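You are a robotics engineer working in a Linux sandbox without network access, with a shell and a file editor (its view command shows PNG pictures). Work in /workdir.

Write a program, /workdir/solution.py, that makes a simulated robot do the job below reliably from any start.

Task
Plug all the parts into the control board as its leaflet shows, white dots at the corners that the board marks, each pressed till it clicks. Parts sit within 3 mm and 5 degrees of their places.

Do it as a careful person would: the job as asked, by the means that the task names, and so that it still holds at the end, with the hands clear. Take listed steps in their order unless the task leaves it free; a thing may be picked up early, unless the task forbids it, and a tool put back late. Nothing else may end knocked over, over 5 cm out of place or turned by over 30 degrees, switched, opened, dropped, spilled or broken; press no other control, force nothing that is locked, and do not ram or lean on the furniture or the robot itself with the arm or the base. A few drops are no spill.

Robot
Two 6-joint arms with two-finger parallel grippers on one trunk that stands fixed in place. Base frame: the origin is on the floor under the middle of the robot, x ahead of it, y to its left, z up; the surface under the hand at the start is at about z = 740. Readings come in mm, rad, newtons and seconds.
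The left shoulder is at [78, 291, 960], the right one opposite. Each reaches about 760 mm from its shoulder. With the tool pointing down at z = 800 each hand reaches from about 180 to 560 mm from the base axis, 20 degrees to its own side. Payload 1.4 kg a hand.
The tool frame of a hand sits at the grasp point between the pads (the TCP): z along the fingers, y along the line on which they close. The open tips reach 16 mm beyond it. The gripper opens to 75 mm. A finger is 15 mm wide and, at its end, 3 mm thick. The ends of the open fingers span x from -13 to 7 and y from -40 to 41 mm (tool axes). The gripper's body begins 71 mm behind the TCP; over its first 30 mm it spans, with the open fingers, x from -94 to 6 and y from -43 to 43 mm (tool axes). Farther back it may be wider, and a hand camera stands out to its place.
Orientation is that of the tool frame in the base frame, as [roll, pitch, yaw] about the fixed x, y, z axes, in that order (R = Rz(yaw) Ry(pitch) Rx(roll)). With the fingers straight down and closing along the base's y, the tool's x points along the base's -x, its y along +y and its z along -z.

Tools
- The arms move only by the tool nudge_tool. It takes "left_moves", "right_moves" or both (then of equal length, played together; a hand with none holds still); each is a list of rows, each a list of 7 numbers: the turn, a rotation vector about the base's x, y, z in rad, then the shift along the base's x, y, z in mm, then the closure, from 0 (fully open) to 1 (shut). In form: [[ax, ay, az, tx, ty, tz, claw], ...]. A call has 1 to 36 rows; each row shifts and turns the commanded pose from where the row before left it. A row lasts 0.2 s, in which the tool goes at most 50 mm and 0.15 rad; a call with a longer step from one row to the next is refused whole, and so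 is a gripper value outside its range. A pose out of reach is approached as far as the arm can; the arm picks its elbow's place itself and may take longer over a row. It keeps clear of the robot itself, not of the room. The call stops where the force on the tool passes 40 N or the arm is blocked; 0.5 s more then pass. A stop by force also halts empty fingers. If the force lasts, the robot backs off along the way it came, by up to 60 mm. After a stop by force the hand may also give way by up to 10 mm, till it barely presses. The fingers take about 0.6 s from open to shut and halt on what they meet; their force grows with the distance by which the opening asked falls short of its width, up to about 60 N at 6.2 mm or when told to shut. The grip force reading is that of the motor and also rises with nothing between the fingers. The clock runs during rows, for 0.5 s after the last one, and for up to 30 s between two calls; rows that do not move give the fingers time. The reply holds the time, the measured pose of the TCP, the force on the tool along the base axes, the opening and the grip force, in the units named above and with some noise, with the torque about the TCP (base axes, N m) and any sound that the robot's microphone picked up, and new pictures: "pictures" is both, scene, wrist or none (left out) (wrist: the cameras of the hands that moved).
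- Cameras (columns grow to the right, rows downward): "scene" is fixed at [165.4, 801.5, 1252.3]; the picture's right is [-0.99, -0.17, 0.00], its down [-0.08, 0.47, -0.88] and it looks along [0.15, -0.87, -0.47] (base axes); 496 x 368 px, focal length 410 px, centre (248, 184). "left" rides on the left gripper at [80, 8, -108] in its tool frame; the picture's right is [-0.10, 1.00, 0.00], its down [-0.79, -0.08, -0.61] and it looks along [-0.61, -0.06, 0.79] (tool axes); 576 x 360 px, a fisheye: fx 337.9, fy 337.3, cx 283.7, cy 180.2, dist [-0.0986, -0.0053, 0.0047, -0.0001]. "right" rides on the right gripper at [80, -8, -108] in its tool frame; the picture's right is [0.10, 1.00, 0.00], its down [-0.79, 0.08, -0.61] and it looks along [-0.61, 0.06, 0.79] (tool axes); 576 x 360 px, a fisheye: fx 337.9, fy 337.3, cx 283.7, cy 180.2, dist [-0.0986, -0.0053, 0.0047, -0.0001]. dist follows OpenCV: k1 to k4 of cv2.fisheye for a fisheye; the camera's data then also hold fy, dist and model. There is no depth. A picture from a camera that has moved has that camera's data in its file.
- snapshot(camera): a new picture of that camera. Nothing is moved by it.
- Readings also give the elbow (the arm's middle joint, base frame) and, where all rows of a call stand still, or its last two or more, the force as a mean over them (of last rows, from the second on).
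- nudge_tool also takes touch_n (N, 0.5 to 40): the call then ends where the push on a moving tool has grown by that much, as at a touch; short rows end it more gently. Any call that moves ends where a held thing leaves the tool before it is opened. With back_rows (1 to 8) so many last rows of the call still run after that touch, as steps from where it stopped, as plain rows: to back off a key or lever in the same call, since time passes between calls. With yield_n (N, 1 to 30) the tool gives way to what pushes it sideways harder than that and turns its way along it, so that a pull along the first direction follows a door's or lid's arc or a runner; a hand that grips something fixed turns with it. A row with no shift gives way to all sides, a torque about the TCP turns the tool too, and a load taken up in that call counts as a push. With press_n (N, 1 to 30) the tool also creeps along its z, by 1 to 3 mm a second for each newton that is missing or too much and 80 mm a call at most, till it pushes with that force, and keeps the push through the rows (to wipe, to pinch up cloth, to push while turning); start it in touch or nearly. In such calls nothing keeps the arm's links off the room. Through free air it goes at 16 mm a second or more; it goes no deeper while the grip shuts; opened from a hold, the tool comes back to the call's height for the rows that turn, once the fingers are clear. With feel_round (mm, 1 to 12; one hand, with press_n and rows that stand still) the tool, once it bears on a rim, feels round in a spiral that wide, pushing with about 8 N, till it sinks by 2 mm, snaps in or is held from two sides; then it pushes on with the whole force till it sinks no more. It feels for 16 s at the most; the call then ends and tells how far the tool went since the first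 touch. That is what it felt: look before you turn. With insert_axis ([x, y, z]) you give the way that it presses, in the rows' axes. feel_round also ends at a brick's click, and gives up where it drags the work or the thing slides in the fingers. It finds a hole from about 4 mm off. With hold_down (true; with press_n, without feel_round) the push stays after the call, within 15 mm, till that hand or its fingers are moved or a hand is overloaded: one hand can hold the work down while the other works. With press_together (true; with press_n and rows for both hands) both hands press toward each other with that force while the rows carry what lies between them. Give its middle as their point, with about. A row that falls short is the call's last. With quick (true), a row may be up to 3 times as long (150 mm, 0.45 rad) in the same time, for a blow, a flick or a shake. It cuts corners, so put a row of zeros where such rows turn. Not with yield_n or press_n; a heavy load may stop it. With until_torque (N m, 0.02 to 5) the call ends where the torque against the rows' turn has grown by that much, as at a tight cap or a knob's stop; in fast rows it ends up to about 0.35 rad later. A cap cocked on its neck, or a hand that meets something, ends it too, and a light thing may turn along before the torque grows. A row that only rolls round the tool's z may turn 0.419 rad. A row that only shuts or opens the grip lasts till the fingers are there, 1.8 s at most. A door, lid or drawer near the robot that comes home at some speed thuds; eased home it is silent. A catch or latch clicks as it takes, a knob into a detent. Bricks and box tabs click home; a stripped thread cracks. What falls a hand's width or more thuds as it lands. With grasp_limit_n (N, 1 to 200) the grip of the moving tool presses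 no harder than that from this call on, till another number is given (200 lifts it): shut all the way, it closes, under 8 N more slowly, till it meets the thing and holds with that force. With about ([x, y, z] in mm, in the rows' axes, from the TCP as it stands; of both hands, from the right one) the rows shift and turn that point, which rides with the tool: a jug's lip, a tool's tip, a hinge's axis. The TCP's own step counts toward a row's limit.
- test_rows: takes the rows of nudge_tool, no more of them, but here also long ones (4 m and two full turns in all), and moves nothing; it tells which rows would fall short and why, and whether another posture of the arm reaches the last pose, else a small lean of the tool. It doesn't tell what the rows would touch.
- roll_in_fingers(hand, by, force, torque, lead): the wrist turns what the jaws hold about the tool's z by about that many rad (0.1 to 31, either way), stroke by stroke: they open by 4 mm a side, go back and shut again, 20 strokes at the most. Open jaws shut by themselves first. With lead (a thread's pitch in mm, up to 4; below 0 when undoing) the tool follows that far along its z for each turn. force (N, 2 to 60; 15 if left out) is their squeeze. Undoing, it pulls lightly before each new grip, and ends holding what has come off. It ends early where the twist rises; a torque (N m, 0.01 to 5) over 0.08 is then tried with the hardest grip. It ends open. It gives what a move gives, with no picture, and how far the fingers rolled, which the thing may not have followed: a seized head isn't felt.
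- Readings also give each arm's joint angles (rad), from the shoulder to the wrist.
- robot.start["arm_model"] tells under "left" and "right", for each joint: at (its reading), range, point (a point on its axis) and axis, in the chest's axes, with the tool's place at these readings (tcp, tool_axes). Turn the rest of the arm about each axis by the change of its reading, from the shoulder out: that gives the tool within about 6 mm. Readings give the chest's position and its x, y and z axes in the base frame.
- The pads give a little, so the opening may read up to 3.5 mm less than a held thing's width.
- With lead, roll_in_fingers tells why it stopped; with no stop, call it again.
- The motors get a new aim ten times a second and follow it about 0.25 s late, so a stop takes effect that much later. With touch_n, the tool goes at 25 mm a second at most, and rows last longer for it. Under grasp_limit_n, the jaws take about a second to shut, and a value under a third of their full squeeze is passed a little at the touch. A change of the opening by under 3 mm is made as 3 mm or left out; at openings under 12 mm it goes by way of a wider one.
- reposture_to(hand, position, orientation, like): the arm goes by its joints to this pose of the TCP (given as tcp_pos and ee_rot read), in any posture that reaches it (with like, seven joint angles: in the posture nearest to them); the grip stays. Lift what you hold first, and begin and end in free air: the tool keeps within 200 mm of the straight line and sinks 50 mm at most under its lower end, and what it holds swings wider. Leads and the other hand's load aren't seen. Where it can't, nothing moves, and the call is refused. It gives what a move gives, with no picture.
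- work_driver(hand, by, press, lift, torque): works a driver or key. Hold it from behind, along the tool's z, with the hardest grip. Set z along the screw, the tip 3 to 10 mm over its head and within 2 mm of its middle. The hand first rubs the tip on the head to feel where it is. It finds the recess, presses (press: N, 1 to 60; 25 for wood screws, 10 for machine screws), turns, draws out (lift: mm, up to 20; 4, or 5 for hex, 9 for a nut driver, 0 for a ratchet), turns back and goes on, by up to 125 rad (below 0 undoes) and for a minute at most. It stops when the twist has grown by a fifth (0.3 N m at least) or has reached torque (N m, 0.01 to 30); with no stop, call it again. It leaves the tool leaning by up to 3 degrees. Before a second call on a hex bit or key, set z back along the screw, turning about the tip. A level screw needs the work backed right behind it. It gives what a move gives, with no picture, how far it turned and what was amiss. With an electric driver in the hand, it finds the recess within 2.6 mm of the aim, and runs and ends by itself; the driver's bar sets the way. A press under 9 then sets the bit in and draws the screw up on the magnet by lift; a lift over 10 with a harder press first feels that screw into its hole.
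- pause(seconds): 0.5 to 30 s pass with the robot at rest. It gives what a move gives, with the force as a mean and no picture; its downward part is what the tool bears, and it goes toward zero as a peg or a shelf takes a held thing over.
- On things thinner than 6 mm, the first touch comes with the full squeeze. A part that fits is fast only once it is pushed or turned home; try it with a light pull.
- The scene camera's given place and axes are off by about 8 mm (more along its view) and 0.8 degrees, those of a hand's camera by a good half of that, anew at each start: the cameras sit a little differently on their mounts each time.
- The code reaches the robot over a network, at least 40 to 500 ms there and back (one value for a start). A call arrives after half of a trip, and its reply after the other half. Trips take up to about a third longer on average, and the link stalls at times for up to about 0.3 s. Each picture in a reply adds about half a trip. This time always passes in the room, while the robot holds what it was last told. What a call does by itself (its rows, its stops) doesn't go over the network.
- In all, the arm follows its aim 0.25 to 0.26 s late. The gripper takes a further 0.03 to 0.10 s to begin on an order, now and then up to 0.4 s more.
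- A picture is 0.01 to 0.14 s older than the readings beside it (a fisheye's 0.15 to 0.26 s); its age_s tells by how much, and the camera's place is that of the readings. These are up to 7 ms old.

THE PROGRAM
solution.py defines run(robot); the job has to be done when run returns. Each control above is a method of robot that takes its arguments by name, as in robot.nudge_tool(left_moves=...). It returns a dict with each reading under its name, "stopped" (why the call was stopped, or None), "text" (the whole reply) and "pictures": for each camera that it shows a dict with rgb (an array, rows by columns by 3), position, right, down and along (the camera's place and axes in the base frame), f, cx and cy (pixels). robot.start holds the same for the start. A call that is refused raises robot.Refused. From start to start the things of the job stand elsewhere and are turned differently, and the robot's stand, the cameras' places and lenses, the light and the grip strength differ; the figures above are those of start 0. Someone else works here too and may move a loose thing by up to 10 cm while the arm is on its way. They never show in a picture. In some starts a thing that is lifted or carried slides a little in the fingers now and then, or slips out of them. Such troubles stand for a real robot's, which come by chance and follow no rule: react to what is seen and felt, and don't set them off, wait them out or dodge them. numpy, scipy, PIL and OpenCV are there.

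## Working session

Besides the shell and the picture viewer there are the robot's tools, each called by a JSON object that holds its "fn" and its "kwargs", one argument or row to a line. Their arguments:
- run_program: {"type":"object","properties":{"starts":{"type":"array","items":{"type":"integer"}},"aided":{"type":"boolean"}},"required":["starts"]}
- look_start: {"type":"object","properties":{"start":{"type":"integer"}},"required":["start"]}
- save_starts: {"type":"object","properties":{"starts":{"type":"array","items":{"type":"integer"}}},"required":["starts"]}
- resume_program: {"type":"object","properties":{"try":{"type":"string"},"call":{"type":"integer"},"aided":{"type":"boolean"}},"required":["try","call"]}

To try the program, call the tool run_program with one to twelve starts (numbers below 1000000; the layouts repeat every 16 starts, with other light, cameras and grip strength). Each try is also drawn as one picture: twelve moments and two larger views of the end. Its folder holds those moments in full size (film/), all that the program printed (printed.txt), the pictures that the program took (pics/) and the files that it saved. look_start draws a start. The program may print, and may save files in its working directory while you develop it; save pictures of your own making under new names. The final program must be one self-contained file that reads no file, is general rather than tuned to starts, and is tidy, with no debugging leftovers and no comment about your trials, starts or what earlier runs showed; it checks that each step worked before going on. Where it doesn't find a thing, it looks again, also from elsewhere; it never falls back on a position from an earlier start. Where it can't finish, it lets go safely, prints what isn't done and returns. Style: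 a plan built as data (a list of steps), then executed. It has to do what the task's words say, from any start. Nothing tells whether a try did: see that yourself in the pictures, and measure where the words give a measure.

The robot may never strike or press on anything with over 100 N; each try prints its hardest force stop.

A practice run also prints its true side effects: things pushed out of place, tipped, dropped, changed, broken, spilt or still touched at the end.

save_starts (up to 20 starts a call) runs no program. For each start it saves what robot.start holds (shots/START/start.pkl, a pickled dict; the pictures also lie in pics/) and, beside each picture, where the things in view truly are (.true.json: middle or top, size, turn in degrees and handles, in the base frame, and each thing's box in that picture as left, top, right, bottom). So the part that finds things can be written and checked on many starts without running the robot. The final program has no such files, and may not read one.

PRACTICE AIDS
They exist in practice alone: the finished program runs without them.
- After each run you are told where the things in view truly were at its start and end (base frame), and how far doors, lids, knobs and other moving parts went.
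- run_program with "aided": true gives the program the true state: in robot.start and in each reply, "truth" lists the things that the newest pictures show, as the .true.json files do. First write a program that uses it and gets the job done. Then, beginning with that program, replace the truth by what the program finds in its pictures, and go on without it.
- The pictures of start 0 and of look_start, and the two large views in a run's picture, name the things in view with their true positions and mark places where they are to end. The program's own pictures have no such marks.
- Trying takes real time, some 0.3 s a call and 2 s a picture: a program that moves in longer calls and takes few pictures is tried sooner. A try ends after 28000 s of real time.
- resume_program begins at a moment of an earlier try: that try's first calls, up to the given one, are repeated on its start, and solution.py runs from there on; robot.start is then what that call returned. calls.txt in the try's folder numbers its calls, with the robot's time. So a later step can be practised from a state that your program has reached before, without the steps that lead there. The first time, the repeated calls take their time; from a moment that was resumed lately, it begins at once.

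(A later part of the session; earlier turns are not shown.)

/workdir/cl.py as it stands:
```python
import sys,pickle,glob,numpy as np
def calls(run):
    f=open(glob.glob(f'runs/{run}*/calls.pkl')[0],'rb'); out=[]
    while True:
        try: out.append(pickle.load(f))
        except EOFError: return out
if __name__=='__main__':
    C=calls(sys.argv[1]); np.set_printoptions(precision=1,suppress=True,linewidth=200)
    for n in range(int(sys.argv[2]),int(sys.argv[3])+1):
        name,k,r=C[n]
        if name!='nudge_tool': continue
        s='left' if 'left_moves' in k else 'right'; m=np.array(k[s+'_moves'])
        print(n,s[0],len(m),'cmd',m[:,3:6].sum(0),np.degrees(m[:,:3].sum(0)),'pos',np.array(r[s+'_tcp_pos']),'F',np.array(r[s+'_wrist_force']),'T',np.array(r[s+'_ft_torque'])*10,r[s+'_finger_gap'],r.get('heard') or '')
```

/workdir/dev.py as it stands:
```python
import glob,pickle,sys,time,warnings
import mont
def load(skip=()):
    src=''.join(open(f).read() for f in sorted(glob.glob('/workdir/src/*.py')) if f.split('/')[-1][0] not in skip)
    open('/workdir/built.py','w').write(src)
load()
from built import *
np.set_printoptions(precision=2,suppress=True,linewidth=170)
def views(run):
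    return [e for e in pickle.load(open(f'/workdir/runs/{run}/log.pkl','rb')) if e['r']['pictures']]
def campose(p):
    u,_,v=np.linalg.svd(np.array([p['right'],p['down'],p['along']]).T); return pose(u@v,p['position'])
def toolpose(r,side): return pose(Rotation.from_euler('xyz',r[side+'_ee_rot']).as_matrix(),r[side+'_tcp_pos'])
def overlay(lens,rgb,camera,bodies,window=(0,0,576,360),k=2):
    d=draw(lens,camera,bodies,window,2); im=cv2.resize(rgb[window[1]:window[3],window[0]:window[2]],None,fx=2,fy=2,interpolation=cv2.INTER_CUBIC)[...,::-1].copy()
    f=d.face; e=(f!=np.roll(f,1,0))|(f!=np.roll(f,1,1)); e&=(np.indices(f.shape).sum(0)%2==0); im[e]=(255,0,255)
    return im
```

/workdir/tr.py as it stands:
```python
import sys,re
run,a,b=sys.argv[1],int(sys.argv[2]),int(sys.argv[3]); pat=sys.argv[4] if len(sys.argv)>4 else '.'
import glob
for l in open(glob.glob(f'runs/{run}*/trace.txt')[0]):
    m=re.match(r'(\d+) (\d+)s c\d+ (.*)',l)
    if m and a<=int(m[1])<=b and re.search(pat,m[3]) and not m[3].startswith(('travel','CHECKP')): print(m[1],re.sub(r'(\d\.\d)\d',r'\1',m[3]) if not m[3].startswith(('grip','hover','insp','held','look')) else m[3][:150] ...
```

```bash
cd /workdir; cat src/i_work.py; ls runs/042_start70/keep | sed -n 10,50p | tr '\n' ' '
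```

```text
# ---------------------------------------------------------------- getting about and looking

ATTITUDES = np.array([(yaw, pitch) for yaw in range(-130, 131, 10) for pitch in range(-30, 51, 5)])
ATTITUDE_POSES = np.array([attitude(*angles) for angles in ATTITUDES])
SURVEY = [(0, 40, -40), (130, 90, 0), (110, 290, 0), (-10, 230, -70), (-130, 310, -60), (-140, 100, -90)]


class Trouble(Exception):
    """Something did not go as planned."""
    def __init__(self, text): trace("TROUBLE", text); super().__init__(text)  # dev


class Stuck(Trouble):
    """A part did not come up with the hand."""


class Part:
    """A part, its pose on the bench (None while it is lost) and, while it is held, its pose in the hand."""

    def __init__(self, kind):
        self.kind, self.frame, self.grip, self.seat = kind, None, None, None
        self.flops, self.searches, self.strokes, self.prods = [], 0, 0, 0

    def centre(self):
        return self.kind.centre(self.frame)


class Workshop:
    """What is known about the bench, and the ways to get about it and to learn more."""

    def __init__(self, robot):
        self.hands = [Hand(robot, side) for side in SIDE]
        self.hands[0].other, self.hands[1].other = self.hands[::-1]
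        kinds = {name: Kind(name) for name in PART_SOLIDS}
        self.parts = [Part(kinds[name]) for name, _ in LEAFLET]
        self.place, self.board, self.terrain = USUAL_BENCH, np.eye(4), None
        self.decoys, self.random, self.refusal = [], np.random.default_rng(0), robot.Refused

    def loose(self):
        return [part for part in self.parts if part.frame is not None and part.grip is None and part.seat is None]

    def seated(self):
        return [part for part in self.parts if part.seat is not None]

    def fixtures(self, without=None):
        return [(BENCH, np.eye(4)), (BOARD, self.board)] + [
            (part.kind.shape, self.board @ part.seat) for part in self.seated() if part is not without]

    def bodies(self, without=None):
        return self.fixtures(without) + [(part.kind.shape, part.frame) for part in self.loose() if part is not without]

    def obstacles(self, without=None):
        return self.bodies(without) + [(CLUTTER, np.eye(4)), (TRUNK, shift(*-self.place)),
                                       (leaflet([part.centre() for part in self.loose()]), np.eye(4))]

    def nearest_hand(self, place):
        return min(self.hands, key=lambda hand: distance_out(hand, place))

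    def map_terrain(self):
        self.terrain = Terrain(self.obstacles())

    def travel(self, hand, joints, clearance=22, **options):
        """Goes straight up, over whatever is in the way and straight down to the joint readings."""
        for other in self.hands:
            if other is not hand and not other.parked:
                self.park(other)
        hand.parked = False
        count, stretched = int(np.abs(joints - hand.joints).max() / 0.1) + 2, joints[2] < STRETCHED
        steps = np.linspace(hand.joints, joints, count)
        tools = np.array([hand.calibration.tool(step, hand.heading) for step in steps])
        load = carry(hand.load.grip, hand.load.kind.corners) if hand.load else np.zeros((1, 3))
        sway = np.interp(steps[:, 2] - STRETCHED, (-0.1, 0.15), (35, 0))
        lacks = np.maximum(clearance + sway - self.terrain.headroom(tools, hand.gap, load), 0)
        lifts = (lacks - 14 * np.maximum(np.abs(np.subtract.outer(range(count), range(count))) - 1, 0)).max(1)
        path = [shift(z=lift) @ tool for lift, tool in zip(lifts, tools)]
        descent = [lifts[-1]] * 12 + [*np.arange(lifts[-1], 0, -8)] if stretched else np.arange(lifts[-1] - 20, 0, -20)
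        path += [shift(z=lift) @ tools[-1] for lift in descent]
        trace("travel", hand.side, count, lifts.max())  # dev
        if not hand.follow([hand.within_reach(tool) for tool in path] + [joints], **options):
            raise Trouble(f"the {hand.side} arm was stopped on its way")
        distance, angle = apart(hand.tool(), tools[-1])
        if distance > 50 or angle > 7:
            trace("ASTRAY", (hand.joints - joints) / DEG)  # dev
            hand.lose_track()
            raise Trouble(f"the {hand.side} arm did not get where it was sent")

    def park(self, hand, **options):
        sign = SIDE[hand.side]
        joints = joints_for(hand.side, shift(300, 400 * sign, 1030) @ attitude(25 * sign, 70))
        if self.terrain:
            self.travel(hand, joints, **options)
        else:
            hand.follow(np.linspace(hand.joints, joints, 4)[1:], **options)
        hand.parked = True

    def watch(self, hand, place, distances, clearance, liking):
        """Takes a picture of the place, clear of the fingers. liking rates the ways it can be seen."""
        cameras = np.tile(ATTITUDE_POSES @ hand.mount, (len(distances), 1, 1))
        rays = cameras[:, :3, :3] @ (0, -np.sin(0.27), np.cos(0.27))
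        lengths = np.repeat(distances, len(ATTITUDES))
        cameras[:, :3, 3] = place - rays * lengths[:, None]
        tools = cameras @ inverse(hand.mount)
        costs = joint_cost(hand, tools) + (lengths - lengths.min()) / 40 + np.abs(np.arccos(-rays[:, 2]) / DEG - 27) / 15
        costs -= liking(rays, np.tile(ATTITUDES[:, 0], len(distances)), tools)
        usable = np.flatnonzero(costs < np.inf)
        usable = usable[self.terrain.headroom(tools[usable], WIDEST, np.zeros((1, 3))) > clearance]
        if not len(usable):
            return False
        hand.closure *= bool(hand.load)
        self.travel(hand, hand.readings(tools[usable[costs[usable].argmin()]]), clearance, rest=3, pictures="wrist")
        return True

    def look(self, hand, search=0):
        """Finds the poses of the camera and the board from the newest picture, and learns from them if they fit."""
        scenery, guess, bodies = hand.shots()[1], hand.tool() @ hand.mount, self.bodies()
        if search:
            fix = search_camera(scenery, guess, bodies, search)
        else:
            fix = locate_camera(scenery, guess, bodies, (1, 3), (0.25, 0.5, 0.5, 1, 1))
            if fix.agreement < 0.55:
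                fix = max(fix, locate_camera(scenery, guess, bodies, (2, 8), (0.25,) * 4 + (0.5, 0.5, 0.5, 1, 1)),
                          key=lambda fix: fix.agreement)
        trace("look", hand.side, fix.agreement, apart(guess @ inverse(hand.mount), fix.camera @ inverse(hand.mount)), (twist_between(np.eye(4), fix.board) / np.repeat([DEG, 1], 3))[SLIDE])  # dev
        if fix.agreement < 0.45:
            return False
        coupling = np.linalg.solve(fix.information[6:, 6:], fix.information[6:, :6])
        hand.calibration.learn(hand.joints, hand.heading, hand.mount, fix.camera,
                               fix.information[:6, :6] - fix.information[:6, 6:] @ coupling)
        self.board = slid(fix.board, -coupling @ twist_between(fix.camera, hand.tool() @ hand.mount))
        return True

    def view(self, hand, without=None):
        self.look(hand)
        return hand.view(self.bodies(without))

    def board_fit(self, hand):
        """How well the edges in the newest picture bear out the board's pose, from 0 to 1."""
        shot, movers = hand.shots()[1], range(1, len(self.fixtures()))
        fit = pull(shot, hand.tool() @ hand.mount, self.bodies(), movers, np.zeros(3), shot.whole, 1)[2]
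        trace("boardfit", fit)  # dev
        return fit

    def find_board(self, hand):
        """Looks down on the board from high up and finds it, wherever on the mat it stands now."""
        if not self.watch(hand, self.board[:3, 3], (330, 370), 60, lambda *ways: 0):
            return
        shot, camera, fits = hand.shots()[1], hand.tool() @ hand.mount, []
        for start in (self.board, search_board(shot, camera)):
            self.board = start
            for scale in (0.25, 0.25, 0.5, 0.5):
                self.board = locate_camera(shot, camera, self.bodies(), (0.3, 1), [scale] * 3).board
            fits.append((self.board_fit(hand), self.board))
        self.board = max(fits, key=lambda fit: fit[0])[1]
        trace("BOARD", [fit[0] for fit in fits], (twist_between(np.eye(4), self.board) / np.repeat([DEG, 1], 3))[SLIDE])  # dev
        keep("board", hand, self)  # dev
        self.look(hand)
        self.map_terrain()

    def prepare(self):
        """Parks both hands and finds where their cameras sit, from pictures of the fingers."""
        for hand in sorted(self.hands, key=lambda hand: -abs(chain(hand.side, hand.joints)[-1][1, 3])):
            self.park(hand, rest=3, pictures="wrist")
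            pictures = [(hand.picture(), hand.gap)]
            hand.open_to(38, 8, pictures="wrist")
            hand.mount, misfit = fit_mount(hand.side, hand.lens, pictures + [(hand.picture(), hand.gap)])
            trace("mount", hand.side, misfit)  # dev
            hand.closure = 0.0
            if misfit > 2:
                raise Trouble(f"the {hand.side} fingers do not show as they should")

    def find_bench(self, hand):
        sign, hand.parked = SIDE[hand.side], False
        for x, y, yaw, pitch in ((400, 120, -20, 8), (360, 60, -35, 15), (430, 180, -30, 0), (340, 120, -10, 20)):
            hand.calibration = Calibration(hand.side, self.place)
            joints = joints_for(hand.side, shift(x, y * sign, 990) @ attitude(yaw * sign, pitch))
            hand.follow(np.linspace(hand.joints, joints, 4)[1:], rest=3, pictures="wrist")
            if self.look(hand, 160):
                self.place = hand.calibration.bench_place()
                self.map_terrain()
                return hand.view(self.fixtures())
        raise Trouble("the board is not to be seen")

    def scan(self, hand, targets, search=0):
        """Views from above of the targets, each a place and the yaw that the hand should have."""
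        views = []
        for x, y, yaw in targets:
            if (self.watch(hand, (x, y, 0), (290, 330), 50, lambda rays, yaws, tools: -np.abs(yaws - yaw) / 50)
                    and (self.look(hand, 0 if views else search) or self.look(hand, 40))):
                views.append(hand.view(self.fixtures()))
        return views

    def survey(self):
        """Looks all over the bench with both hands."""
        views = []
        for hand in self.hands:
            sign, new = SIDE[hand.side], not hand.calibration.pictures
            views += [self.find_bench(hand)] if new else []
            views += self.scan(hand, [(x, y * sign, yaw * sign) for x, y, yaw in SURVEY], 40 * new)
            self.place = hand.calibration.bench_place()
            self.park(hand)
        self.take_stock(views)

    def take_stock(self, views):
        """Forgets the loose parts that the views show to be gone, and looks in them for all that are lost."""
        for part in self.loose():
            matcher = Matcher(part.kind, views, part.centre())
            if matcher.best > 0.2 and matcher.improve(part.frame, (2, 2, 3, 2, 2, 1), 2, 35).quality < 0.12:
                trace("gone", part.kind.name, part.centre())  # dev
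                part.frame = None
        lost = [part for part in self.parts if part.frame is None]
        taken = [part.centre() for part in self.loose()] + self.decoys
        for part, match in zip(lost, find_parts([part.kind for part in lost], views, self.fixtures(), taken)):
            part.frame = match and match.frame
            trace("found", part.kind.name, match and (match.quality, part.centre(), part.frame[2, :3]))  # dev
        self.map_terrain()

    def search(self, part):
        """Looks for a part round where it was last, the next time everywhere, and then for all loose parts afresh."""
        part.searches += 1
        last, part.frame = part.frame is not None and part.centre(), None
        trace("SEARCH", part.kind.name, part.searches)  # dev
        if part.searches % 3 == 1 and last is not False:
            hand = self.nearest_hand(last)
            bearing = np.arctan2(*(last - hand.calibration.shoulder())[1::-1]) / DEG
            views = self.scan(hand, [(*last[:2], bearing + yaw) for yaw in (-70, 0, 70)])
            return self.take_stock(views) if views else None
        if part.searches % 3 == 2 and last is not False:
            self.decoys.append(last)
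        elif part.searches % 3 == 0:
            self.decoys = []
            for other in self.loose():
                other.frame = None
        self.find_board(self.nearest_hand(self.board[:3, 3]))
        self.survey()

    def sits(self, part, view):
        """Tells whether a plugged part explains the view better in its socket than beside it or gone."""
        steps = np.array([shift(), shift(z=-50), shift(x=9), shift(x=-9), shift(y=9), shift(y=-9)])
        flaws = blemishes(part.kind, steps @ self.board @ part.seat, [view], self.bodies(part))
        trace("sits", part.kind.name, (flaws[1:] - flaws[0]).round())  # dev
        return flaws.argmin() == 0

    def strays(self):
        """The plugged parts that views from several sides fail to show in their sockets."""
        self.find_board(self.nearest_hand(self.board[:3, 3]))
        places, shown = {part: part.kind.centre(self.board @ part.seat) for part in self.seated()}, set()
        for yaw in (0, 50, -50, 20):
            if not places:
                break
            middle = np.mean(list(places.values()), 0)
            for view in self.scan(self.nearest_hand(middle), [(*middle[:2], yaw)]):
                clear = {part for part, place in places.items() if view.worth(place) > 0.1}
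                places = {part: place for part, place in places.items() if not (part in clear and self.sits(part, view))}
                shown |= clear
        return [part for part in places if part in shown]

    def measure(self, part, views, spread):
        """Refines a loose part's pose, which is known to so many degrees and mm, and rates it by the first view.

        The part is taken to lie flat unless it plainly leans.
        """
        kind, bodies, frames, (angle, distance) = part.kind, self.bodies(part), [], spread
        matcher = Matcher(kind, views[:1] if views[0].worth(part.centre()) > 0.05 else views, part.centre())
        if not matcher.views:
            return 0.0, 0.0
        if laid_flat(kind, part.frame) is None:
            part.frame = refine(kind, part.frame, views, bodies, doubt(angle, distance))
            frames.append(part.frame)
        flat, leaning = laid_flat(kind, part.frame, 3), len(frames)
        if flat is not None:
            frames += [refine(kind, start, views, bodies, doubt((0.05, 0.05, angle), (distance, distance, 0.03)))
                       for start in (flat, matcher.improve(flat, (0, 0, angle, distance, distance, 0), 4).frame)]
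        ratings = np.c_[matcher.rate(np.array(frames))[1], [agreement(kind, frame, views[0], bodies) for frame in frames]]
        best = (ratings.sum(1) - 0.1 * (np.arange(len(frames)) < leaning)).argmax()
        part.frame = frames[best]
        return ratings[best]

    def inspect(self, hand, part):
        """Looks closely at a loose part, if it can from where its dot shows, and again if it lies otherwise than thought.

        Gives the last view if the part is there.
        """
        def liking(rays, yaws, tools):
            return (np.interp(rays @ part.frame[:3, 2], (-0.4, -0.1), (1.5, 0)) * (len(part.kind.turns) == 1)
                    - 0.5 * np.abs(hand.calibration.true_joints(tools) - hand.joints).max(1)
                    + 0.4 * (len(part.flops) + part.searches) * rays @ self.random.normal(size=3))

        self.map_terrain()
        kind, views = part.kind, []
        while len(views) < 3 and self.watch(hand, part.centre(), (170, 200, 240, 290), 22, liking):
            views, before = [self.view(hand, part), *views], part.frame
            matcher = Matcher(kind, views[:2], part.centre())
            if not matcher.views:
                break
            matches = [matcher.improve(before, (3, 3, 6, 2.5, 2.5, 0.5), 3)]
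            if matches[0].quality < 0.3:
                matches = distinct(kind, matches + matcher.explore(matcher.glance(*part.centre()[:2])[1]))
            part.frame = settled(kind, matcher.decide(matches, self.bodies(part), before).frame, views[0].camera, before)
            colours, edges = self.measure(part, views[:2], (3, 1.5))
            trace("inspect", kind.name, colours, edges, mismatch(kind, before, part.frame), laid_flat(kind, part.frame) is not None)  # dev
            keep("inspect", hand, self)  # dev
            if edges < 0.45 or colours < max(0.05, 0.72 - edges):
                part.frame = before
                break
            if mismatch(kind, before, part.frame)[1] < 25 or len(views) > 2:
                return views[0]
        return None
0044_rake.pkl 0049_inspect.pkl 0050_inspect.pkl 0051_rake.pkl 0056_inspect.pkl 0057_inspect.pkl 0058_hover.pkl 0064_inspect.pkl 0065_hover.pkl 0070_held.pkl 0072_grip.pkl 0076_inspect.pkl 0077_hover.pkl 0080_held.pkl 0082_grip.pkl 0096_inspect.pkl 0097_hover.pkl 0099_held.pkl 0101_grip.pkl 0108_inspect.pkl 0109_hover.pkl 0112_held.pkl 0114_grip.pkl 0118_inspect.pkl 0119_hover.pkl 0122_held.pkl 0124_grip.pkl 0128_inspect.pkl 0129_hover.pkl 0133_held.pkl 0135_grip.pkl 0139_inspect.pkl 0140_hover.pkl 0142_held.pkl 0144_grip.pkl 0148_inspect.pkl 0149_hover.pkl 0151_held.pkl 0153_grip.pkl 0157_inspect.pkl 0158_hover.pkl 
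```

```bash
cd /workdir; python3 show.py 042_start70 108 114 118 124 128 139 -w 45 -k 1 -s 1.15; grep -n "RESTS\|def laid_flat\|def resting\|def settled" src/*.py | head -20
```

```text
src/e_find.py:13:RESTS = {"upright": np.eye(4), "back": spin("y", -90), "front": spin("y", 90), "left": spin("x", -90),
src/e_find.py:57:        self.rests = np.array([self.resting(spin("z", yaw) @ rest, 0, 0, 0) for face, rest in RESTS.items()
src/e_find.py:64:    def resting(self, attitude, x, y, ground):
src/e_find.py:378:def settled(kind, frame, camera, before):
src/e_find.py:389:def laid_flat(kind, frame, leeway=1):
src/e_find.py:391:    rest = max(RESTS.values(), key=lambda rest: rest[2, :3] @ frame[2, :3])
src/h_plan.py:141:    floors = [(rest[2, :3], (kind.corners @ rest[2, :3]).min() + step) for rest in RESTS.values() for step in (0, RIM + 0.5)]
src/h_plan.py:225:        for rest in [RESTS[face] for face in faces] + [lean] * self.leaning if spots else ():
```

View /workdir/v/a.png

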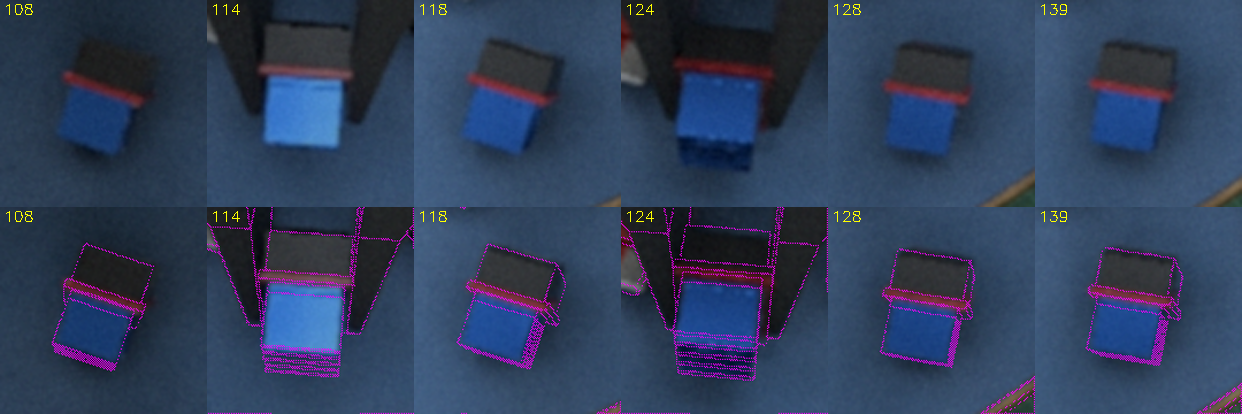

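```bash
cd /workdir; cat harness.py; ls runs/042_start70/ck; sed -n 10,85p src/e_find.py; sed -n 375,400p src/e_find.py
```

```text
"""dev harness: logs calls, traces, checkpoints"""
import sys; sys.path.insert(0,'/workdir')
import os,pickle,time,copyreg,io
import built
from built import *
cv2.setNumThreads(1)
def fmt(x):
    if isinstance(x,(float,np.floating)): return f'{x:.2f}'
    if isinstance(x,(np.ndarray,tuple,list)): return '['+' '.join(fmt(v) for v in x)+']'
    return str(x)
class Log:
    def __init__(s,robot,n=0): s.robot=robot; s.start=robot.start; s.Refused=robot.Refused; s.n=n; s.t=0; s.last=robot.start; s.f=open('trace.txt','w'); s.c=open('replies.txt','w'); s.p=open('calls.pkl','wb'); pickle.dump(('start',{},{a:b for a,b in robot.start.items() if a not in('pictures','text')}),s.p)
    def __getattr__(s,name):
        def f(**k):
            r=getattr(s.robot,name)(**k); s.n+=1; s.t=r.get('time_s',s.t); s.last=r
            s.c.write(f"#{s.n} {name} { {a:(len(b) if 'moves' in a else b) for a,b in k.items()} }\n{r['text']}\n"); s.c.flush()
            pickle.dump((name,k,{a:b for a,b in r.items() if a not in('pictures','text')}),s.p); s.p.flush()
            if r.get('stopped'): trace('STOPPED',r['stopped'])
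            return r
        return f
R=None
def trace(*a): R.f.write(f'{R.n} {R.t:.0f}s c{time.process_time():.0f} '+' '.join(map(fmt,a))+'\n'); R.f.flush()
def keep(tag,hand,W,extra=None):
    if tag=='look' and not KEEP_LOOK: return
    p=hand.reply['pictures'].get(hand.side)
    if not p: return
    d=dict(extra=extra,cal=hand.calibration.bench_place(),tag=tag,n=R.n,side=hand.side,p=dict(p,rgb=cv2.imencode('.png',p['rgb'])[1]),tool=hand.tool(),mount=hand.mount,gap=hand.gap,place=W.place,truth=hand.reply.get('truth'),joints=hand.joints,
        board=W.board,parts=[(q.kind.name,q.frame if q.seat is None else W.board@q.seat,q.grip,q.seat is not None) for q in W.parts])
    os.makedirs('keep',exist_ok=True); pickle.dump(d,open(f'keep/{R.n:04d}_{tag}.pkl','wb'))
KEEP_LOOK=False
built.trace=trace; built.keep=keep
class P(pickle.Pickler):
    def persistent_id(s,o):
        if isinstance(o,Log): return 'robot'
        if o is R.Refused: return 'refused'
        if isinstance(o,Kind): return 'k'+o.name
        if isinstance(o,Terrain): return 'terrain'
        if isinstance(o,np.ndarray) and o.size>40000: return 'big'
KINDS={}
class U(pickle.Unpickler):
    def persistent_load(s,i):
        if i=='robot': return R
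        if i[0]=='k':
            if i not in KINDS: KINDS[i]=Kind(i[1:])
            return KINDS[i]
def checkpoint(W,extra=None):
    os.makedirs('ck',exist_ok=True); P(open(f'ck/{R.n}.pkl','wb')).dump((W,extra)); trace('CHECKPOINT')
built.checkpoint=checkpoint
def begin(robot,n=0):
    global R; R=Log(robot,n); return R
def restore(robot,run,n):
    begin(robot,n); W,extra=U(open(f'/workdir/runs/{run}/ck/{n}.pkl','rb')).load()
    for h in W.hands: h.lens.grids={}; h.popped=False
    for q in W.parts: q.prods=getattr(q,'prods',0)
    W.refusal=robot.Refused; W.map_terrain(); return W,extra
TW=np.repeat([DEG,1],3)
import traceback,resource
def go():
    try: built.run(R)
    except Exception: trace('CRASH',traceback.format_exc()); print('crash')
    print('cpu',int(time.process_time()),'MB',resource.getrusage(0).ru_maxrss//1024)
def whole(robot): begin(robot); go()
def resume(robot,run,n,count=99):
    W,left=restore(robot,run,n); built.Workshop.__init__=lambda *a:None; built.resumed=lambda *a:(W,PLAN[-left:][:count]); go()
20.pkl
4.pkl
75.pkl
94.pkl

DIRECTIONS = sphere(240).astype(np.float32)
SLOPES = np.array([0, 0.55, 1.0])
RESTS = {"upright": np.eye(4), "back": spin("y", -90), "front": spin("y", 90), "left": spin("x", -90),
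         "right": spin("x", 90), "head": spin("y", 180)}


def surface(shape, spacing):
    """Spots on all faces of a shape: rows of place, normal, area and material."""
    spots = []
    for low, high, form, material in zip(shape.low, shape.high, shape.forms, shape.materials):
        half, counts = (high - low) / 2, np.maximum(((high - low) / spacing).round(), 1).astype(int)
        for axis, sign in itertools.product(range(3), (-1, 1)):
            ticks = [[sign] if k == axis else (np.arange(n) + 0.5) * 2 / n - 1 for k, n in enumerate(counts)]
            units = np.array(list(itertools.product(*ticks)))
            area = 4 * half.prod() / half[axis] / len(units)
            for unit in units if area > 1.5 else ():
                normal, radius = sign * np.eye(3)[axis], np.hypot(*unit[:2])
                if form and axis < 2:
                    unit = np.r_[unit[:2] / radius, unit[2]]
                    normal = unit * (1, 1, 0)
                if not form or axis < 2 or radius < 1:
                    spots.append([*(low + half * (1 + unit)), *normal, area / (radius ** 2 if form and axis < 2 else 1),
                                  material])
    return np.array(spots, np.float32)


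class Kind:
    """One kind of part: its shape, spots on its surface, and from which directions each can be seen."""

    def __init__(self, name):
        self.name, self.shape = name, Shape(PART_SOLIDS[name])
        self.turns = range(0, 360, 15) if name == "knob" else (0, 180) if name == "relay" or "fuse" in name else (0,)
        self.low, self.high = self.shape.low.min(0), self.shape.high.max(0)
        self.middle = (self.low + self.high) / 2
        spots = surface(self.shape, 2.6)
        eyes, rays = (spots[:, None, :3] + 100 * DIRECTIONS).T, -DIRECTIONS.T[..., None]
        first = np.min([(enter_cylinder if form else enter_box)(eyes, rays, low, high)[0]
                        for low, high, form in zip(self.shape.low, self.shape.high, self.shape.forms)], 0)
        facing = DIRECTIONS @ spots[:, 3:6].T > 0
        open_to = (first > 99.95) & facing
        used = open_to.sum(0) > 15
        self.open_to = (open_to | ~facing & (open_to.sum(0) > 90))[:, used]
        self.points, self.normals, self.areas = spots[used, :3], spots[used, 3:6], spots[used, 6]
        self.materials, self.spot_material = np.unique(spots[used, 7].astype(int), return_inverse=True)
        corners = np.r_[self.shape.lattice[[not form for form in self.shape.forms]].reshape(-1, 3), self.points]
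        self.corners = corners[ConvexHull(corners).vertices]
        self.rests = np.array([self.resting(spin("z", yaw) @ rest, 0, 0, 0) for face, rest in RESTS.items()
                               if len(self.turns) == 1 or face not in ("front", "right") for yaw in range(0, 360, 20)
                               if face not in ("upright", "head") or yaw < 360 / len(self.turns)])

    def centre(self, frame):
        return frame[..., :3, :3] @ self.middle + frame[..., :3, 3]

    def resting(self, attitude, x, y, ground):
        """The pose with that attitude whose middle is over (x, y) and which touches the ground."""
        lowest = carry(attitude, self.corners)[:, 2].min()
        return shift(*(x, y) - carry(attitude, self.middle)[:2], ground - lowest) @ attitude


def ground_height(x, y):
    on_mat = (MAT[0][0] < x) & (x < MAT[0][1]) & (MAT[1][0] < y) & (y < MAT[1][1])
    return np.where((np.abs(x) < 70) & (np.abs(y) < 110), BOARD_TOP, np.where(on_mat, 0, TABLE))


def tone(colours):
    return np.log(np.maximum(colours, 0) + np.float32(14))


def oddness(difference, hue=0.2, darker=0.35, lighter=0.35):
    """From 0 to 1, how unlike two tones are, if light and shade may differ by about so much."""
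    red, green, blue = np.moveaxis(difference, -1, 0)
    light = (red + green + blue) / 3
    cost = (red * red + green * green + blue * blue - 3 * light * light) / hue ** 2
    cost += (light / np.where(light < 0, np.float32(darker), np.float32(lighter))) ** 2
    return cost / (cost + 3)
    return areas


def settled(kind, frame, camera, before):
    """One view leaves a part's distance open: moves it along the line of sight to the height it likely has."""
    centre = kind.centre(frame)
    if mismatch(kind, frame, before)[1] < 25 and laid_flat(kind, before) is None:
        drop = centre[2] - kind.centre(before)[2]
    else:
        drop = carry(frame, kind.corners)[:, 2].min() - ground_height(*centre[:2])
    sight = centre - camera[:3, 3]
    return shift(*-sight / sight[2] * drop) @ frame if abs(drop) < 7 else frame


def laid_flat(kind, frame, leeway=1):
    """The pose near this one in which the part rests on a face on level ground, or None if there is none."""
    rest = max(RESTS.values(), key=lambda rest: rest[2, :3] @ frame[2, :3])
    turned = frame[:3, :3] @ rest[:3, :3].T
    x, y, _ = kind.centre(frame)
    flat = kind.resting(spin("z", np.arctan2(turned[1, 0] - turned[0, 1], turned[0, 0] + turned[1, 1]) / DEG) @ rest,
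                        x, y, ground_height(x, y))
    distance, angle = mismatch(kind, flat, frame)
    return flat if distance < 3 * leeway and angle < 12 * leeway else None
```

```bash
cd /workdir; python3 tr.py 042_start67 55 135 | grep -v " miss " | cut -c1-170; python3 tr.py 042_start74 540 660 "PLAN|pressed|after|DONE|sits|HEARD"| cut -c1-170 | tail -45
```

```text
55 look right 0.80 [1.84 0.47] [-0.11 0.41 0.68]
55 grip 0 [0.71 0.71 0.71 0.72] [327.00 327.00 326.00 326.00 363.00] 0.00 [0.20 0.10 0.00 -0.00 -0.00 0.10]
55 boardfit 0.8
58 above [0 0] [0.1 0.1 0.2 0.2 -0.1 12.0]
59 entered [0.1 0.0 0.1 1.3 0.0 6.5]
60 leaned [0.0 0.3 0.3 -0.4 -0.0 5.1]
62 pressed 14 9.4 False [2.0 0.8 8.1]
64 STOPPED stopped in row 4 (right hand): the arm was blocked (hand on something outside); the commanded pose is now the measured one
64 pressed 21 6.1 False [-0.2 0.6 3.1]
66 STOPPED stopped in row 7 (right hand): the arm was blocked (hand on something outside); the commanded pose is now the measured one
66 pressed 27 7.0 False [-1.1 -0.8 3.4]
68 STOPPED stopped in row 8 (right hand): the arm was blocked (hand on something outside); the commanded pose is now the measured one
68 pressed 32 7.3 False [-2.4 -0.2 3.4]
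69 NOROOM 36
70 after [0.1 0.3 0.1 0.3 -0.3 1.7]
71 lifted 22 4.3 -8.8
74 TROUBLE the part is stuck
76 look right 0.74 [1.90 0.47] [-0.01 -6.52 -1.33]
76 inspect processor 0.50 0.85 [2.67 2.67] True
76 PROD processor right [-90 0] 0.0
77 look right 0.77 [1.32 0.12] [-0.03 -8.50 -1.81]
81 prodding [0.8 -2.7 -1.4]
83 pressed 14 inf False [0.5 -0.1 11.4]
85 pressed 21 inf False [-0.2 -0.1 18.7]
87 pressed 27 inf False [-0.7 0.1 25.3]
89 pressed 32 inf False [1.2 1.2 29.7]
91 pressed 36 inf False [0.0 0.2 34.9]
92 prodded [0.8 -2.8 -1.8]
94 look right 0.79 [1.17 0.23] [0.05 -8.11 -1.70]
94 inspect processor 0.57 0.86 [1.88 0.18] True
94 PLAN processor right True 2.0 x 0.0 0.0 0 [0.0 0.0 26.9] [-52.3 -38.1 27.0]
95 look right 0.77 [0.58 0.16] [0.11 -8.53 -1.85]
95 hover 0.52 0.85 [-0.01 -0.00 0.02 -0.04 -0.10 0.01]
96 down [0.0 0.9 -1.8]
97 down [0.2 1.8 -1.5]
98 down [-0.2 0.1 1.6]
99 down [-0.0 0.5 1.1]
100 closed 18.0 19.0
100 look right 0.78 [0.36 0.08] [0.15 -8.69 -2.20]
100 held True 0.78 0.79 [-0.31 0.03 -0.05 0.02 -0.26 0.05]
101 lifted 35.0 5.4 -11.6
102 HEARD pop
104 TROUBLE the part is stuck
106 boardfit 0.7
106 boardfit 0.7
106 BOARD [0.7 0.7] [-0.4 -11.2 -3.6]
106 look right 0.77 [0.86 0.16] [-0.44 -11.29 -3.95]
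107 look right 0.80 [0.74 0.08] [-0.49 -11.41 -3.67]
107 sits processor [719.0 558.0 728.0 375.0 375.0]
107 DONE plug the processor into CPU
109 look left 0.89 [2.48 0.13] [-0.43 -11.20 -3.55]
109 inspect driver 0.29 0.80 [1.04 3.22] False
109 PLAN driver left False 11.6 z -27.5 55.0 0 [14.8 -6.7 11.0] [-192.1 231.7 3.1]
110 look left 0.80 [2.72 1.02] [-0.48 -11.28 -3.90]
110 hover 0.28 0.81 [-0.76 0.44 0.34 -0.12 0.07 -0.38]
111 down [-0.2 1.5 -2.4]
112 down [0.2 0.4 -1.7]
113 down [0.3 -1.1 0.1]
114 closed 21.0 22.0
114 look left 0.78 [0.64 0.30] [-0.65 -11.07 -3.88]
114 held True 0.80 0.86 [-0.03 -0.00 0.39 0.21 0.33 -0.00]
115 lifted 35.0 32.4 -2.1
116 look left 0.75 [0.95 0.87] [-0.53 -12.88 -3.14]
116 grip 0 [0.72 0.72 0.63 0.65] [254.00 252.00 236.00 258.00 286.00] 0.00 [-0.20 -0.10 0.10 0.00 -0.00 -0.10]
117 put [-0.1 -0.4 0.5 1.1 0.8 0.3]
121 look right 0.77 [1.39 0.51] [-0.46 -11.82 -3.13]
121 inspect driver 0.51 0.79 [1.79 2.70] True
121 PLAN driver right True 4.4 x 55.0 -35.0 0 [0.0 -6.3 27.9] [-128.1 -43.5 11.5]
122 look right 0.73 [1.58 0.22] [-0.72 -12.61 -4.20]
122 hover 0.15 0.55 [-0.01 -0.01 0.27 0.38 -0.58 -0.01]
123 down [-3.0 -2.6 2.0]
124 down [0.2 -0.1 0.2]
125 closed 12.0 13.5
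125 look right 0.52 [1.51 0.45] [-0.71 -12.78 -4.46]
125 held True 0.75 0.76 [-0.14 0.16 0.09 0.22 -0.34 0.07]
126 lifted 35.0 35.6 -1.7
127 look right 0.69 [3.02 0.57] [-0.56 -13.62 -4.37]
127 grip 0 [0.71 0.70 0.71 0.52] [95.00 95.00 95.00 111.00 217.00] 0.00 [0.10 -0.10 -0.10 -0.00 -0.10 -0.00]
127 boardfit 0.7
130 above [0 0] [0.6 0.5 -0.2 0.7 -0.5 10.3]
131 entered [0.9 -0.0 0.3 0.7 -0.5 5.7]
132 leaned [-0.5 -0.3 0.3 1.0 -2.4 0.5]
134 pressed 14 10.8 False [-0.4 0.7 11.2]
549 pressed 14 7.0 True [-0.1 0.0 1.5]
550 after [0.7 -0.1 -0.0 -0.0 -0.2 1.7]
552 DONE plug the green terminal into MOTOR B
553 PLAN red fuse right False 6.6 y 4.9 5.0 0 [14.5 0.0 15.2] [-56.3 -150.9 4.4]
565 PLAN red fuse right True 2.8 y -30.0 60.0 0 [14.4 0.0 25.0] [-129.8 20.7 4.4]
576 pressed 14 2.5 False [-1.8 0.0 1.3]
578 pressed 21 5.0 False [2.2 1.0 0.8]
580 pressed 27 8.9 True [3.1 0.1 -2.0]
581 after [1.3 0.8 0.8 0.4 2.9 0.8]
583 DONE plug the red fuse into 50 A
584 PLAN orange fuse right True 3.7 y -35.0 55.0 0 [14.3 0.0 25.0] [-129.3 -49.8 4.4]
596 pressed 14 2.9 False [-1.0 -0.9 2.4]
598 pressed 21 5.1 False [0.9 -1.6 0.6]
600 pressed 27 9.4 True [1.4 0.1 -0.7]
601 after [1.5 0.7 0.5 -0.1 2.0 0.3]
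603 DONE plug the orange fuse into 40 A
604 PLAN green fuse right False 7.5 y -1.0 -5.0 0 [14.3 0.0 17.7] [-194.2 116.5 2.4]
615 PLAN green fuse right True 3.7 y -35.0 55.0 0 [14.3 0.0 25.0] [-129.7 0.2 4.4]
629 pressed 14 2.5 False [-1.9 0.1 3.0]
631 pressed 21 5.2 False [1.6 1.0 0.7]
633 pressed 27 9.3 True [2.2 -0.1 -1.0]
634 after [1.1 0.2 0.3 -0.6 2.7 0.5]
636 DONE plug the green fuse into 30 A
637 PLAN knob right True 0.6 x -0.0 0.0 0 [0.0 1.5 19.6] [-178.7 -74.5 8.1]
648 pressed 14 10.9 False [3.2 2.0 13.7]
650 pressed 21 13.0 True [0.7 0.3 20.0]
651 after [-0.3 -0.2 0.0 -0.0 -0.2 0.8]
653 DONE plug the knob into shaft
655 sits processor [766.0 578.0 770.0 452.0 423.0]
655 sits driver [310.0 144.0 364.0 335.0 276.0]
655 sits driver [290.0 216.0 329.0 318.0 265.0]
655 sits regulator [185.0 174.0 181.0 251.0 175.0]
655 sits receiver [383.0 250.0 331.0 341.0 440.0]
655 sits relay [739.0 359.0 539.0 477.0 463.0]
655 sits relay [682.0 336.0 530.0 469.0 412.0]
655 sits grey terminal [104.0 136.0 282.0 221.0 168.0]
655 sits orange terminal [306.0 219.0 434.0 447.0 414.0]
655 sits green terminal [138.0 166.0 211.0 231.0 185.0]
655 sits red fuse [579.0 405.0 479.0 358.0 374.0]
655 sits orange fuse [595.0 382.0 476.0 385.0 364.0]
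655 sits green fuse [362.0 377.0 420.0 271.0 191.0]
655 sits knob [246.0 264.0 308.0 312.0 315.0]
656 sits green terminal [178.0 268.0 281.0 255.0 241.0]
656 DONE see that every part sits in its socket
```

```bash
cd /workdir; grep -n -i "heard\|^#" runs/042_start67/replies.txt | grep -i -B1 "heard" | cut -c1-200 | head -12; python3 cl.py 042_start67 58 75 | cut -c1-220; python3 cl.py 042_start67 99 105 | cut -c1-220;  python3 tr.py 042_start67 40 56 | grep -v " miss " | cut -c1-170
```

```text
1503:#71 nudge_tool {'right_moves': 4}
1524:heard: snap
--
2128:#102 nudge_tool {'right_moves': 4}
2151:heard: pop
--
2891:#136 nudge_tool {'right_moves': 4}
2914:heard: snap
--
3990:#186 nudge_tool {'right_moves': 4}
4013:heard: snap
--
58 r 4 cmd [-2.6 -0.6 -1.9] [-0.6  0.7  0.9] pos [ 462.9 -151.7  802.3] F [ 0.3 -0.1  0.2] T [-0.3  0.2 -0.2] 44.0 
59 r 6 cmd [  0.2  -0.8 -15. ] [-0.   0.4 -1.1] pos [ 463.9 -151.5  796.8] F [-3.3 -1.2  4.9] T [-1.4  0.3  0. ] 44.0 
60 r 4 cmd [-24.1  -8.8 -15. ] [-2.3  5.3  0.6] pos [ 462.2 -151.6  795.4] F [ 0.8 -0.3  2.8] T [0.6 0.1 0. ] 44.0 
62 r 4 cmd [-48.  -17.7 -35.2] [-3.7 11.3  1. ] pos [ 459.7 -152.8  788.8] F [2.  0.8 8.1] T [-0.4 -1.3 -1.2] 44.0 
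64 r 4 cmd [-40.9 -15.4 -24.6] [-2.6  9.   0.1] pos [ 462.9 -153.3  792.1] F [-0.2  0.6  3.1] T [-1.   0.6 -0.3] 44.0 
66 r 7 cmd [-138.1  -49.8  -80.7] [-10.2  30.6   1.7] pos [ 462.7 -153.   791.1] F [-1.1 -0.8  3.4] T [-1.   0.3 -0.9] 44.0 
68 r 8 cmd [-167.4  -60.9  -86.9] [-12.2  36.6   1.8] pos [ 462.4 -152.7  790.8] F [-2.4 -0.2  3.4] T [-0.3 -0.1 -0.3] 44.0 
70 r 4 cmd [ 9.8  4.1 11.8] [ 0.6 -2.4 -0.3] pos [ 463.  -152.   791.9] F [-1.1 -1.  -0.6] T [0.2 0.1 0.2] 44.0 
71 r 4 cmd [ 4.7  2.5 32.6] [ 0.4 -1.2 -0. ] pos [ 457.3 -154.2  796.5] F [ 4.4  1.5 -8.8] T [-0.8 -3.4 -0.4] 44.0 snap
72 r 4 cmd [-14.6  -5.8 -31.7] [-1.3  3.8  0.1] pos [ 455.8 -154.3  793.1] F [ 1.9  0.5 -3.3] T [ 0.5 -3.8 -0.6] 44.0 
73 r 4 cmd [-0.  0.  0.] [-0.  0. -0.] pos [ 455.8 -155.2  792.8] F [-1.  -0.3 -1.5] T [-0.1 -0.2  0. ] 52.0 
74 r 6 cmd [ 6.9  2.2 45.3] [ 0.9 -1.6 -0.5] pos [ 455.7 -154.4  824.6] F [-0.9 -0.4 -1.8] T [ 0.3 -0.5  0.1] 52.0 
75 r 6 cmd [-1.3  0.2 31.9] [-0.1  0.2  0.1] pos [ 454.9 -154.8  856.4] F [ 0.7 -0.4 -1.7] T [0.1 0.1 0.1] 52.0 
99 r 4 cmd [4.4 0.7 8.6] [ 0.4 -1.1 -1. ] pos [ 465.9 -158.9  792.8] F [1.6 0.  0.6] T [-0.3  0.3  0. ] 28.2 
100 r 4 cmd [0. 0. 0.] [ 0. -0. -0.] pos [ 465.4 -159.   792.8] F [0.1 0.3 1.2] T [-0.4  0.2  0. ] 18.0 
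101 r 6 cmd [ 4.1  1.2 47.1] [ 0.3 -1.4  0.2] pos [ 461.4 -160.   798.3] F [  2.6   1.  -11.6] T [ 2.1 -0.1 -0.9] 18.0 
102 r 4 cmd [-10.3  -3.2 -43.9] [-1.   3.2 -0.3] pos [ 461.7 -160.2  795.3] F [ 0.3  0.4 -0.3] T [ 0.3 -0.1  0.1] 18.0 pop
103 r 4 cmd [0. 0. 0.] [ 0. -0.  0.] pos [ 461.7 -160.3  795.3] F [1.  1.1 1. ] T [ 0.2  0.  -0.1] 26.0 
104 r 5 cmd [ 6.6  1.9 46.4] [ 0.6 -1.8 -0.1] pos [ 462.7 -160.   828.6] F [ 0.5  0.3 -1. ] T [-0.1 -0.2  0.1] 26.0 
105 r 6 cmd [ 0.   0.1 33.8] [ 0.1 -0.3 -0. ] pos [ 463.4 -160.4  862.2] F [ 0.   1.  -1.8] T [ 0.  -0.4  0.5] 26.0 
40 look right 0.71 [1.30 0.30] [0.20 0.18 0.48]
40 inspect processor 0.39 0.83 [0.70 0.44] True
40 RAKE processor right [116.6 66.8 9.4] [-10.4 -59.0 -0.0] -2.0 [21.5 66.6 54.6 30.5 23.0 -95.0] [118.9 81.3 12.8]
41 look right 0.75 [1.69 0.20] [0.13 -0.01 0.25]
43 raking [1.8 1.2 4.4]
44 raked [4.4 4.1 3.7] [4.0 1.9 1.0]
46 look right 0.71 [1.31 0.27] [-0.01 -0.51 0.53]
46 inspect processor 0.45 0.87 [2.87 11.86] True
47 look right 0.73 [0.46 0.16] [-0.00 -0.35 0.46]
47 inspect processor 0.45 0.85 [0.15 0.37] True
47 PLAN processor right True 4.5 y 45.0 45.0 0 [-7.0 0.0 24.9] [107.9 11.6 9.4]
48 look right 0.70 [1.93 0.14] [-0.01 -0.67 1.50]
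48 hover 0.47 0.79 [-0.01 0.03 0.19 -0.24 0.48 0.08]
49 down [-3.1 -0.2 -0.9]
50 down [-1.6 2.2 -1.7]
51 down [-3.4 -1.1 -1.0]
52 down [0.1 0.3 1.2]
53 closed 44.0 45.0
53 look right 0.55 [1.78 0.33] [0.08 0.69 1.51]
53 held True 0.73 0.84 [-0.13 0.04 -0.18 0.38 0.51 0.24]
54 lifted 35.0 31.2 -2.2
55 look right 0.80 [1.84 0.47] [-0.11 0.41 0.68]
55 grip 0 [0.71 0.71 0.71 0.72] [327.00 327.00 326.00 326.00 363.00] 0.00 [0.20 0.10 0.00 -0.00 -0.00 0.10]
55 boardfit 0.8
```

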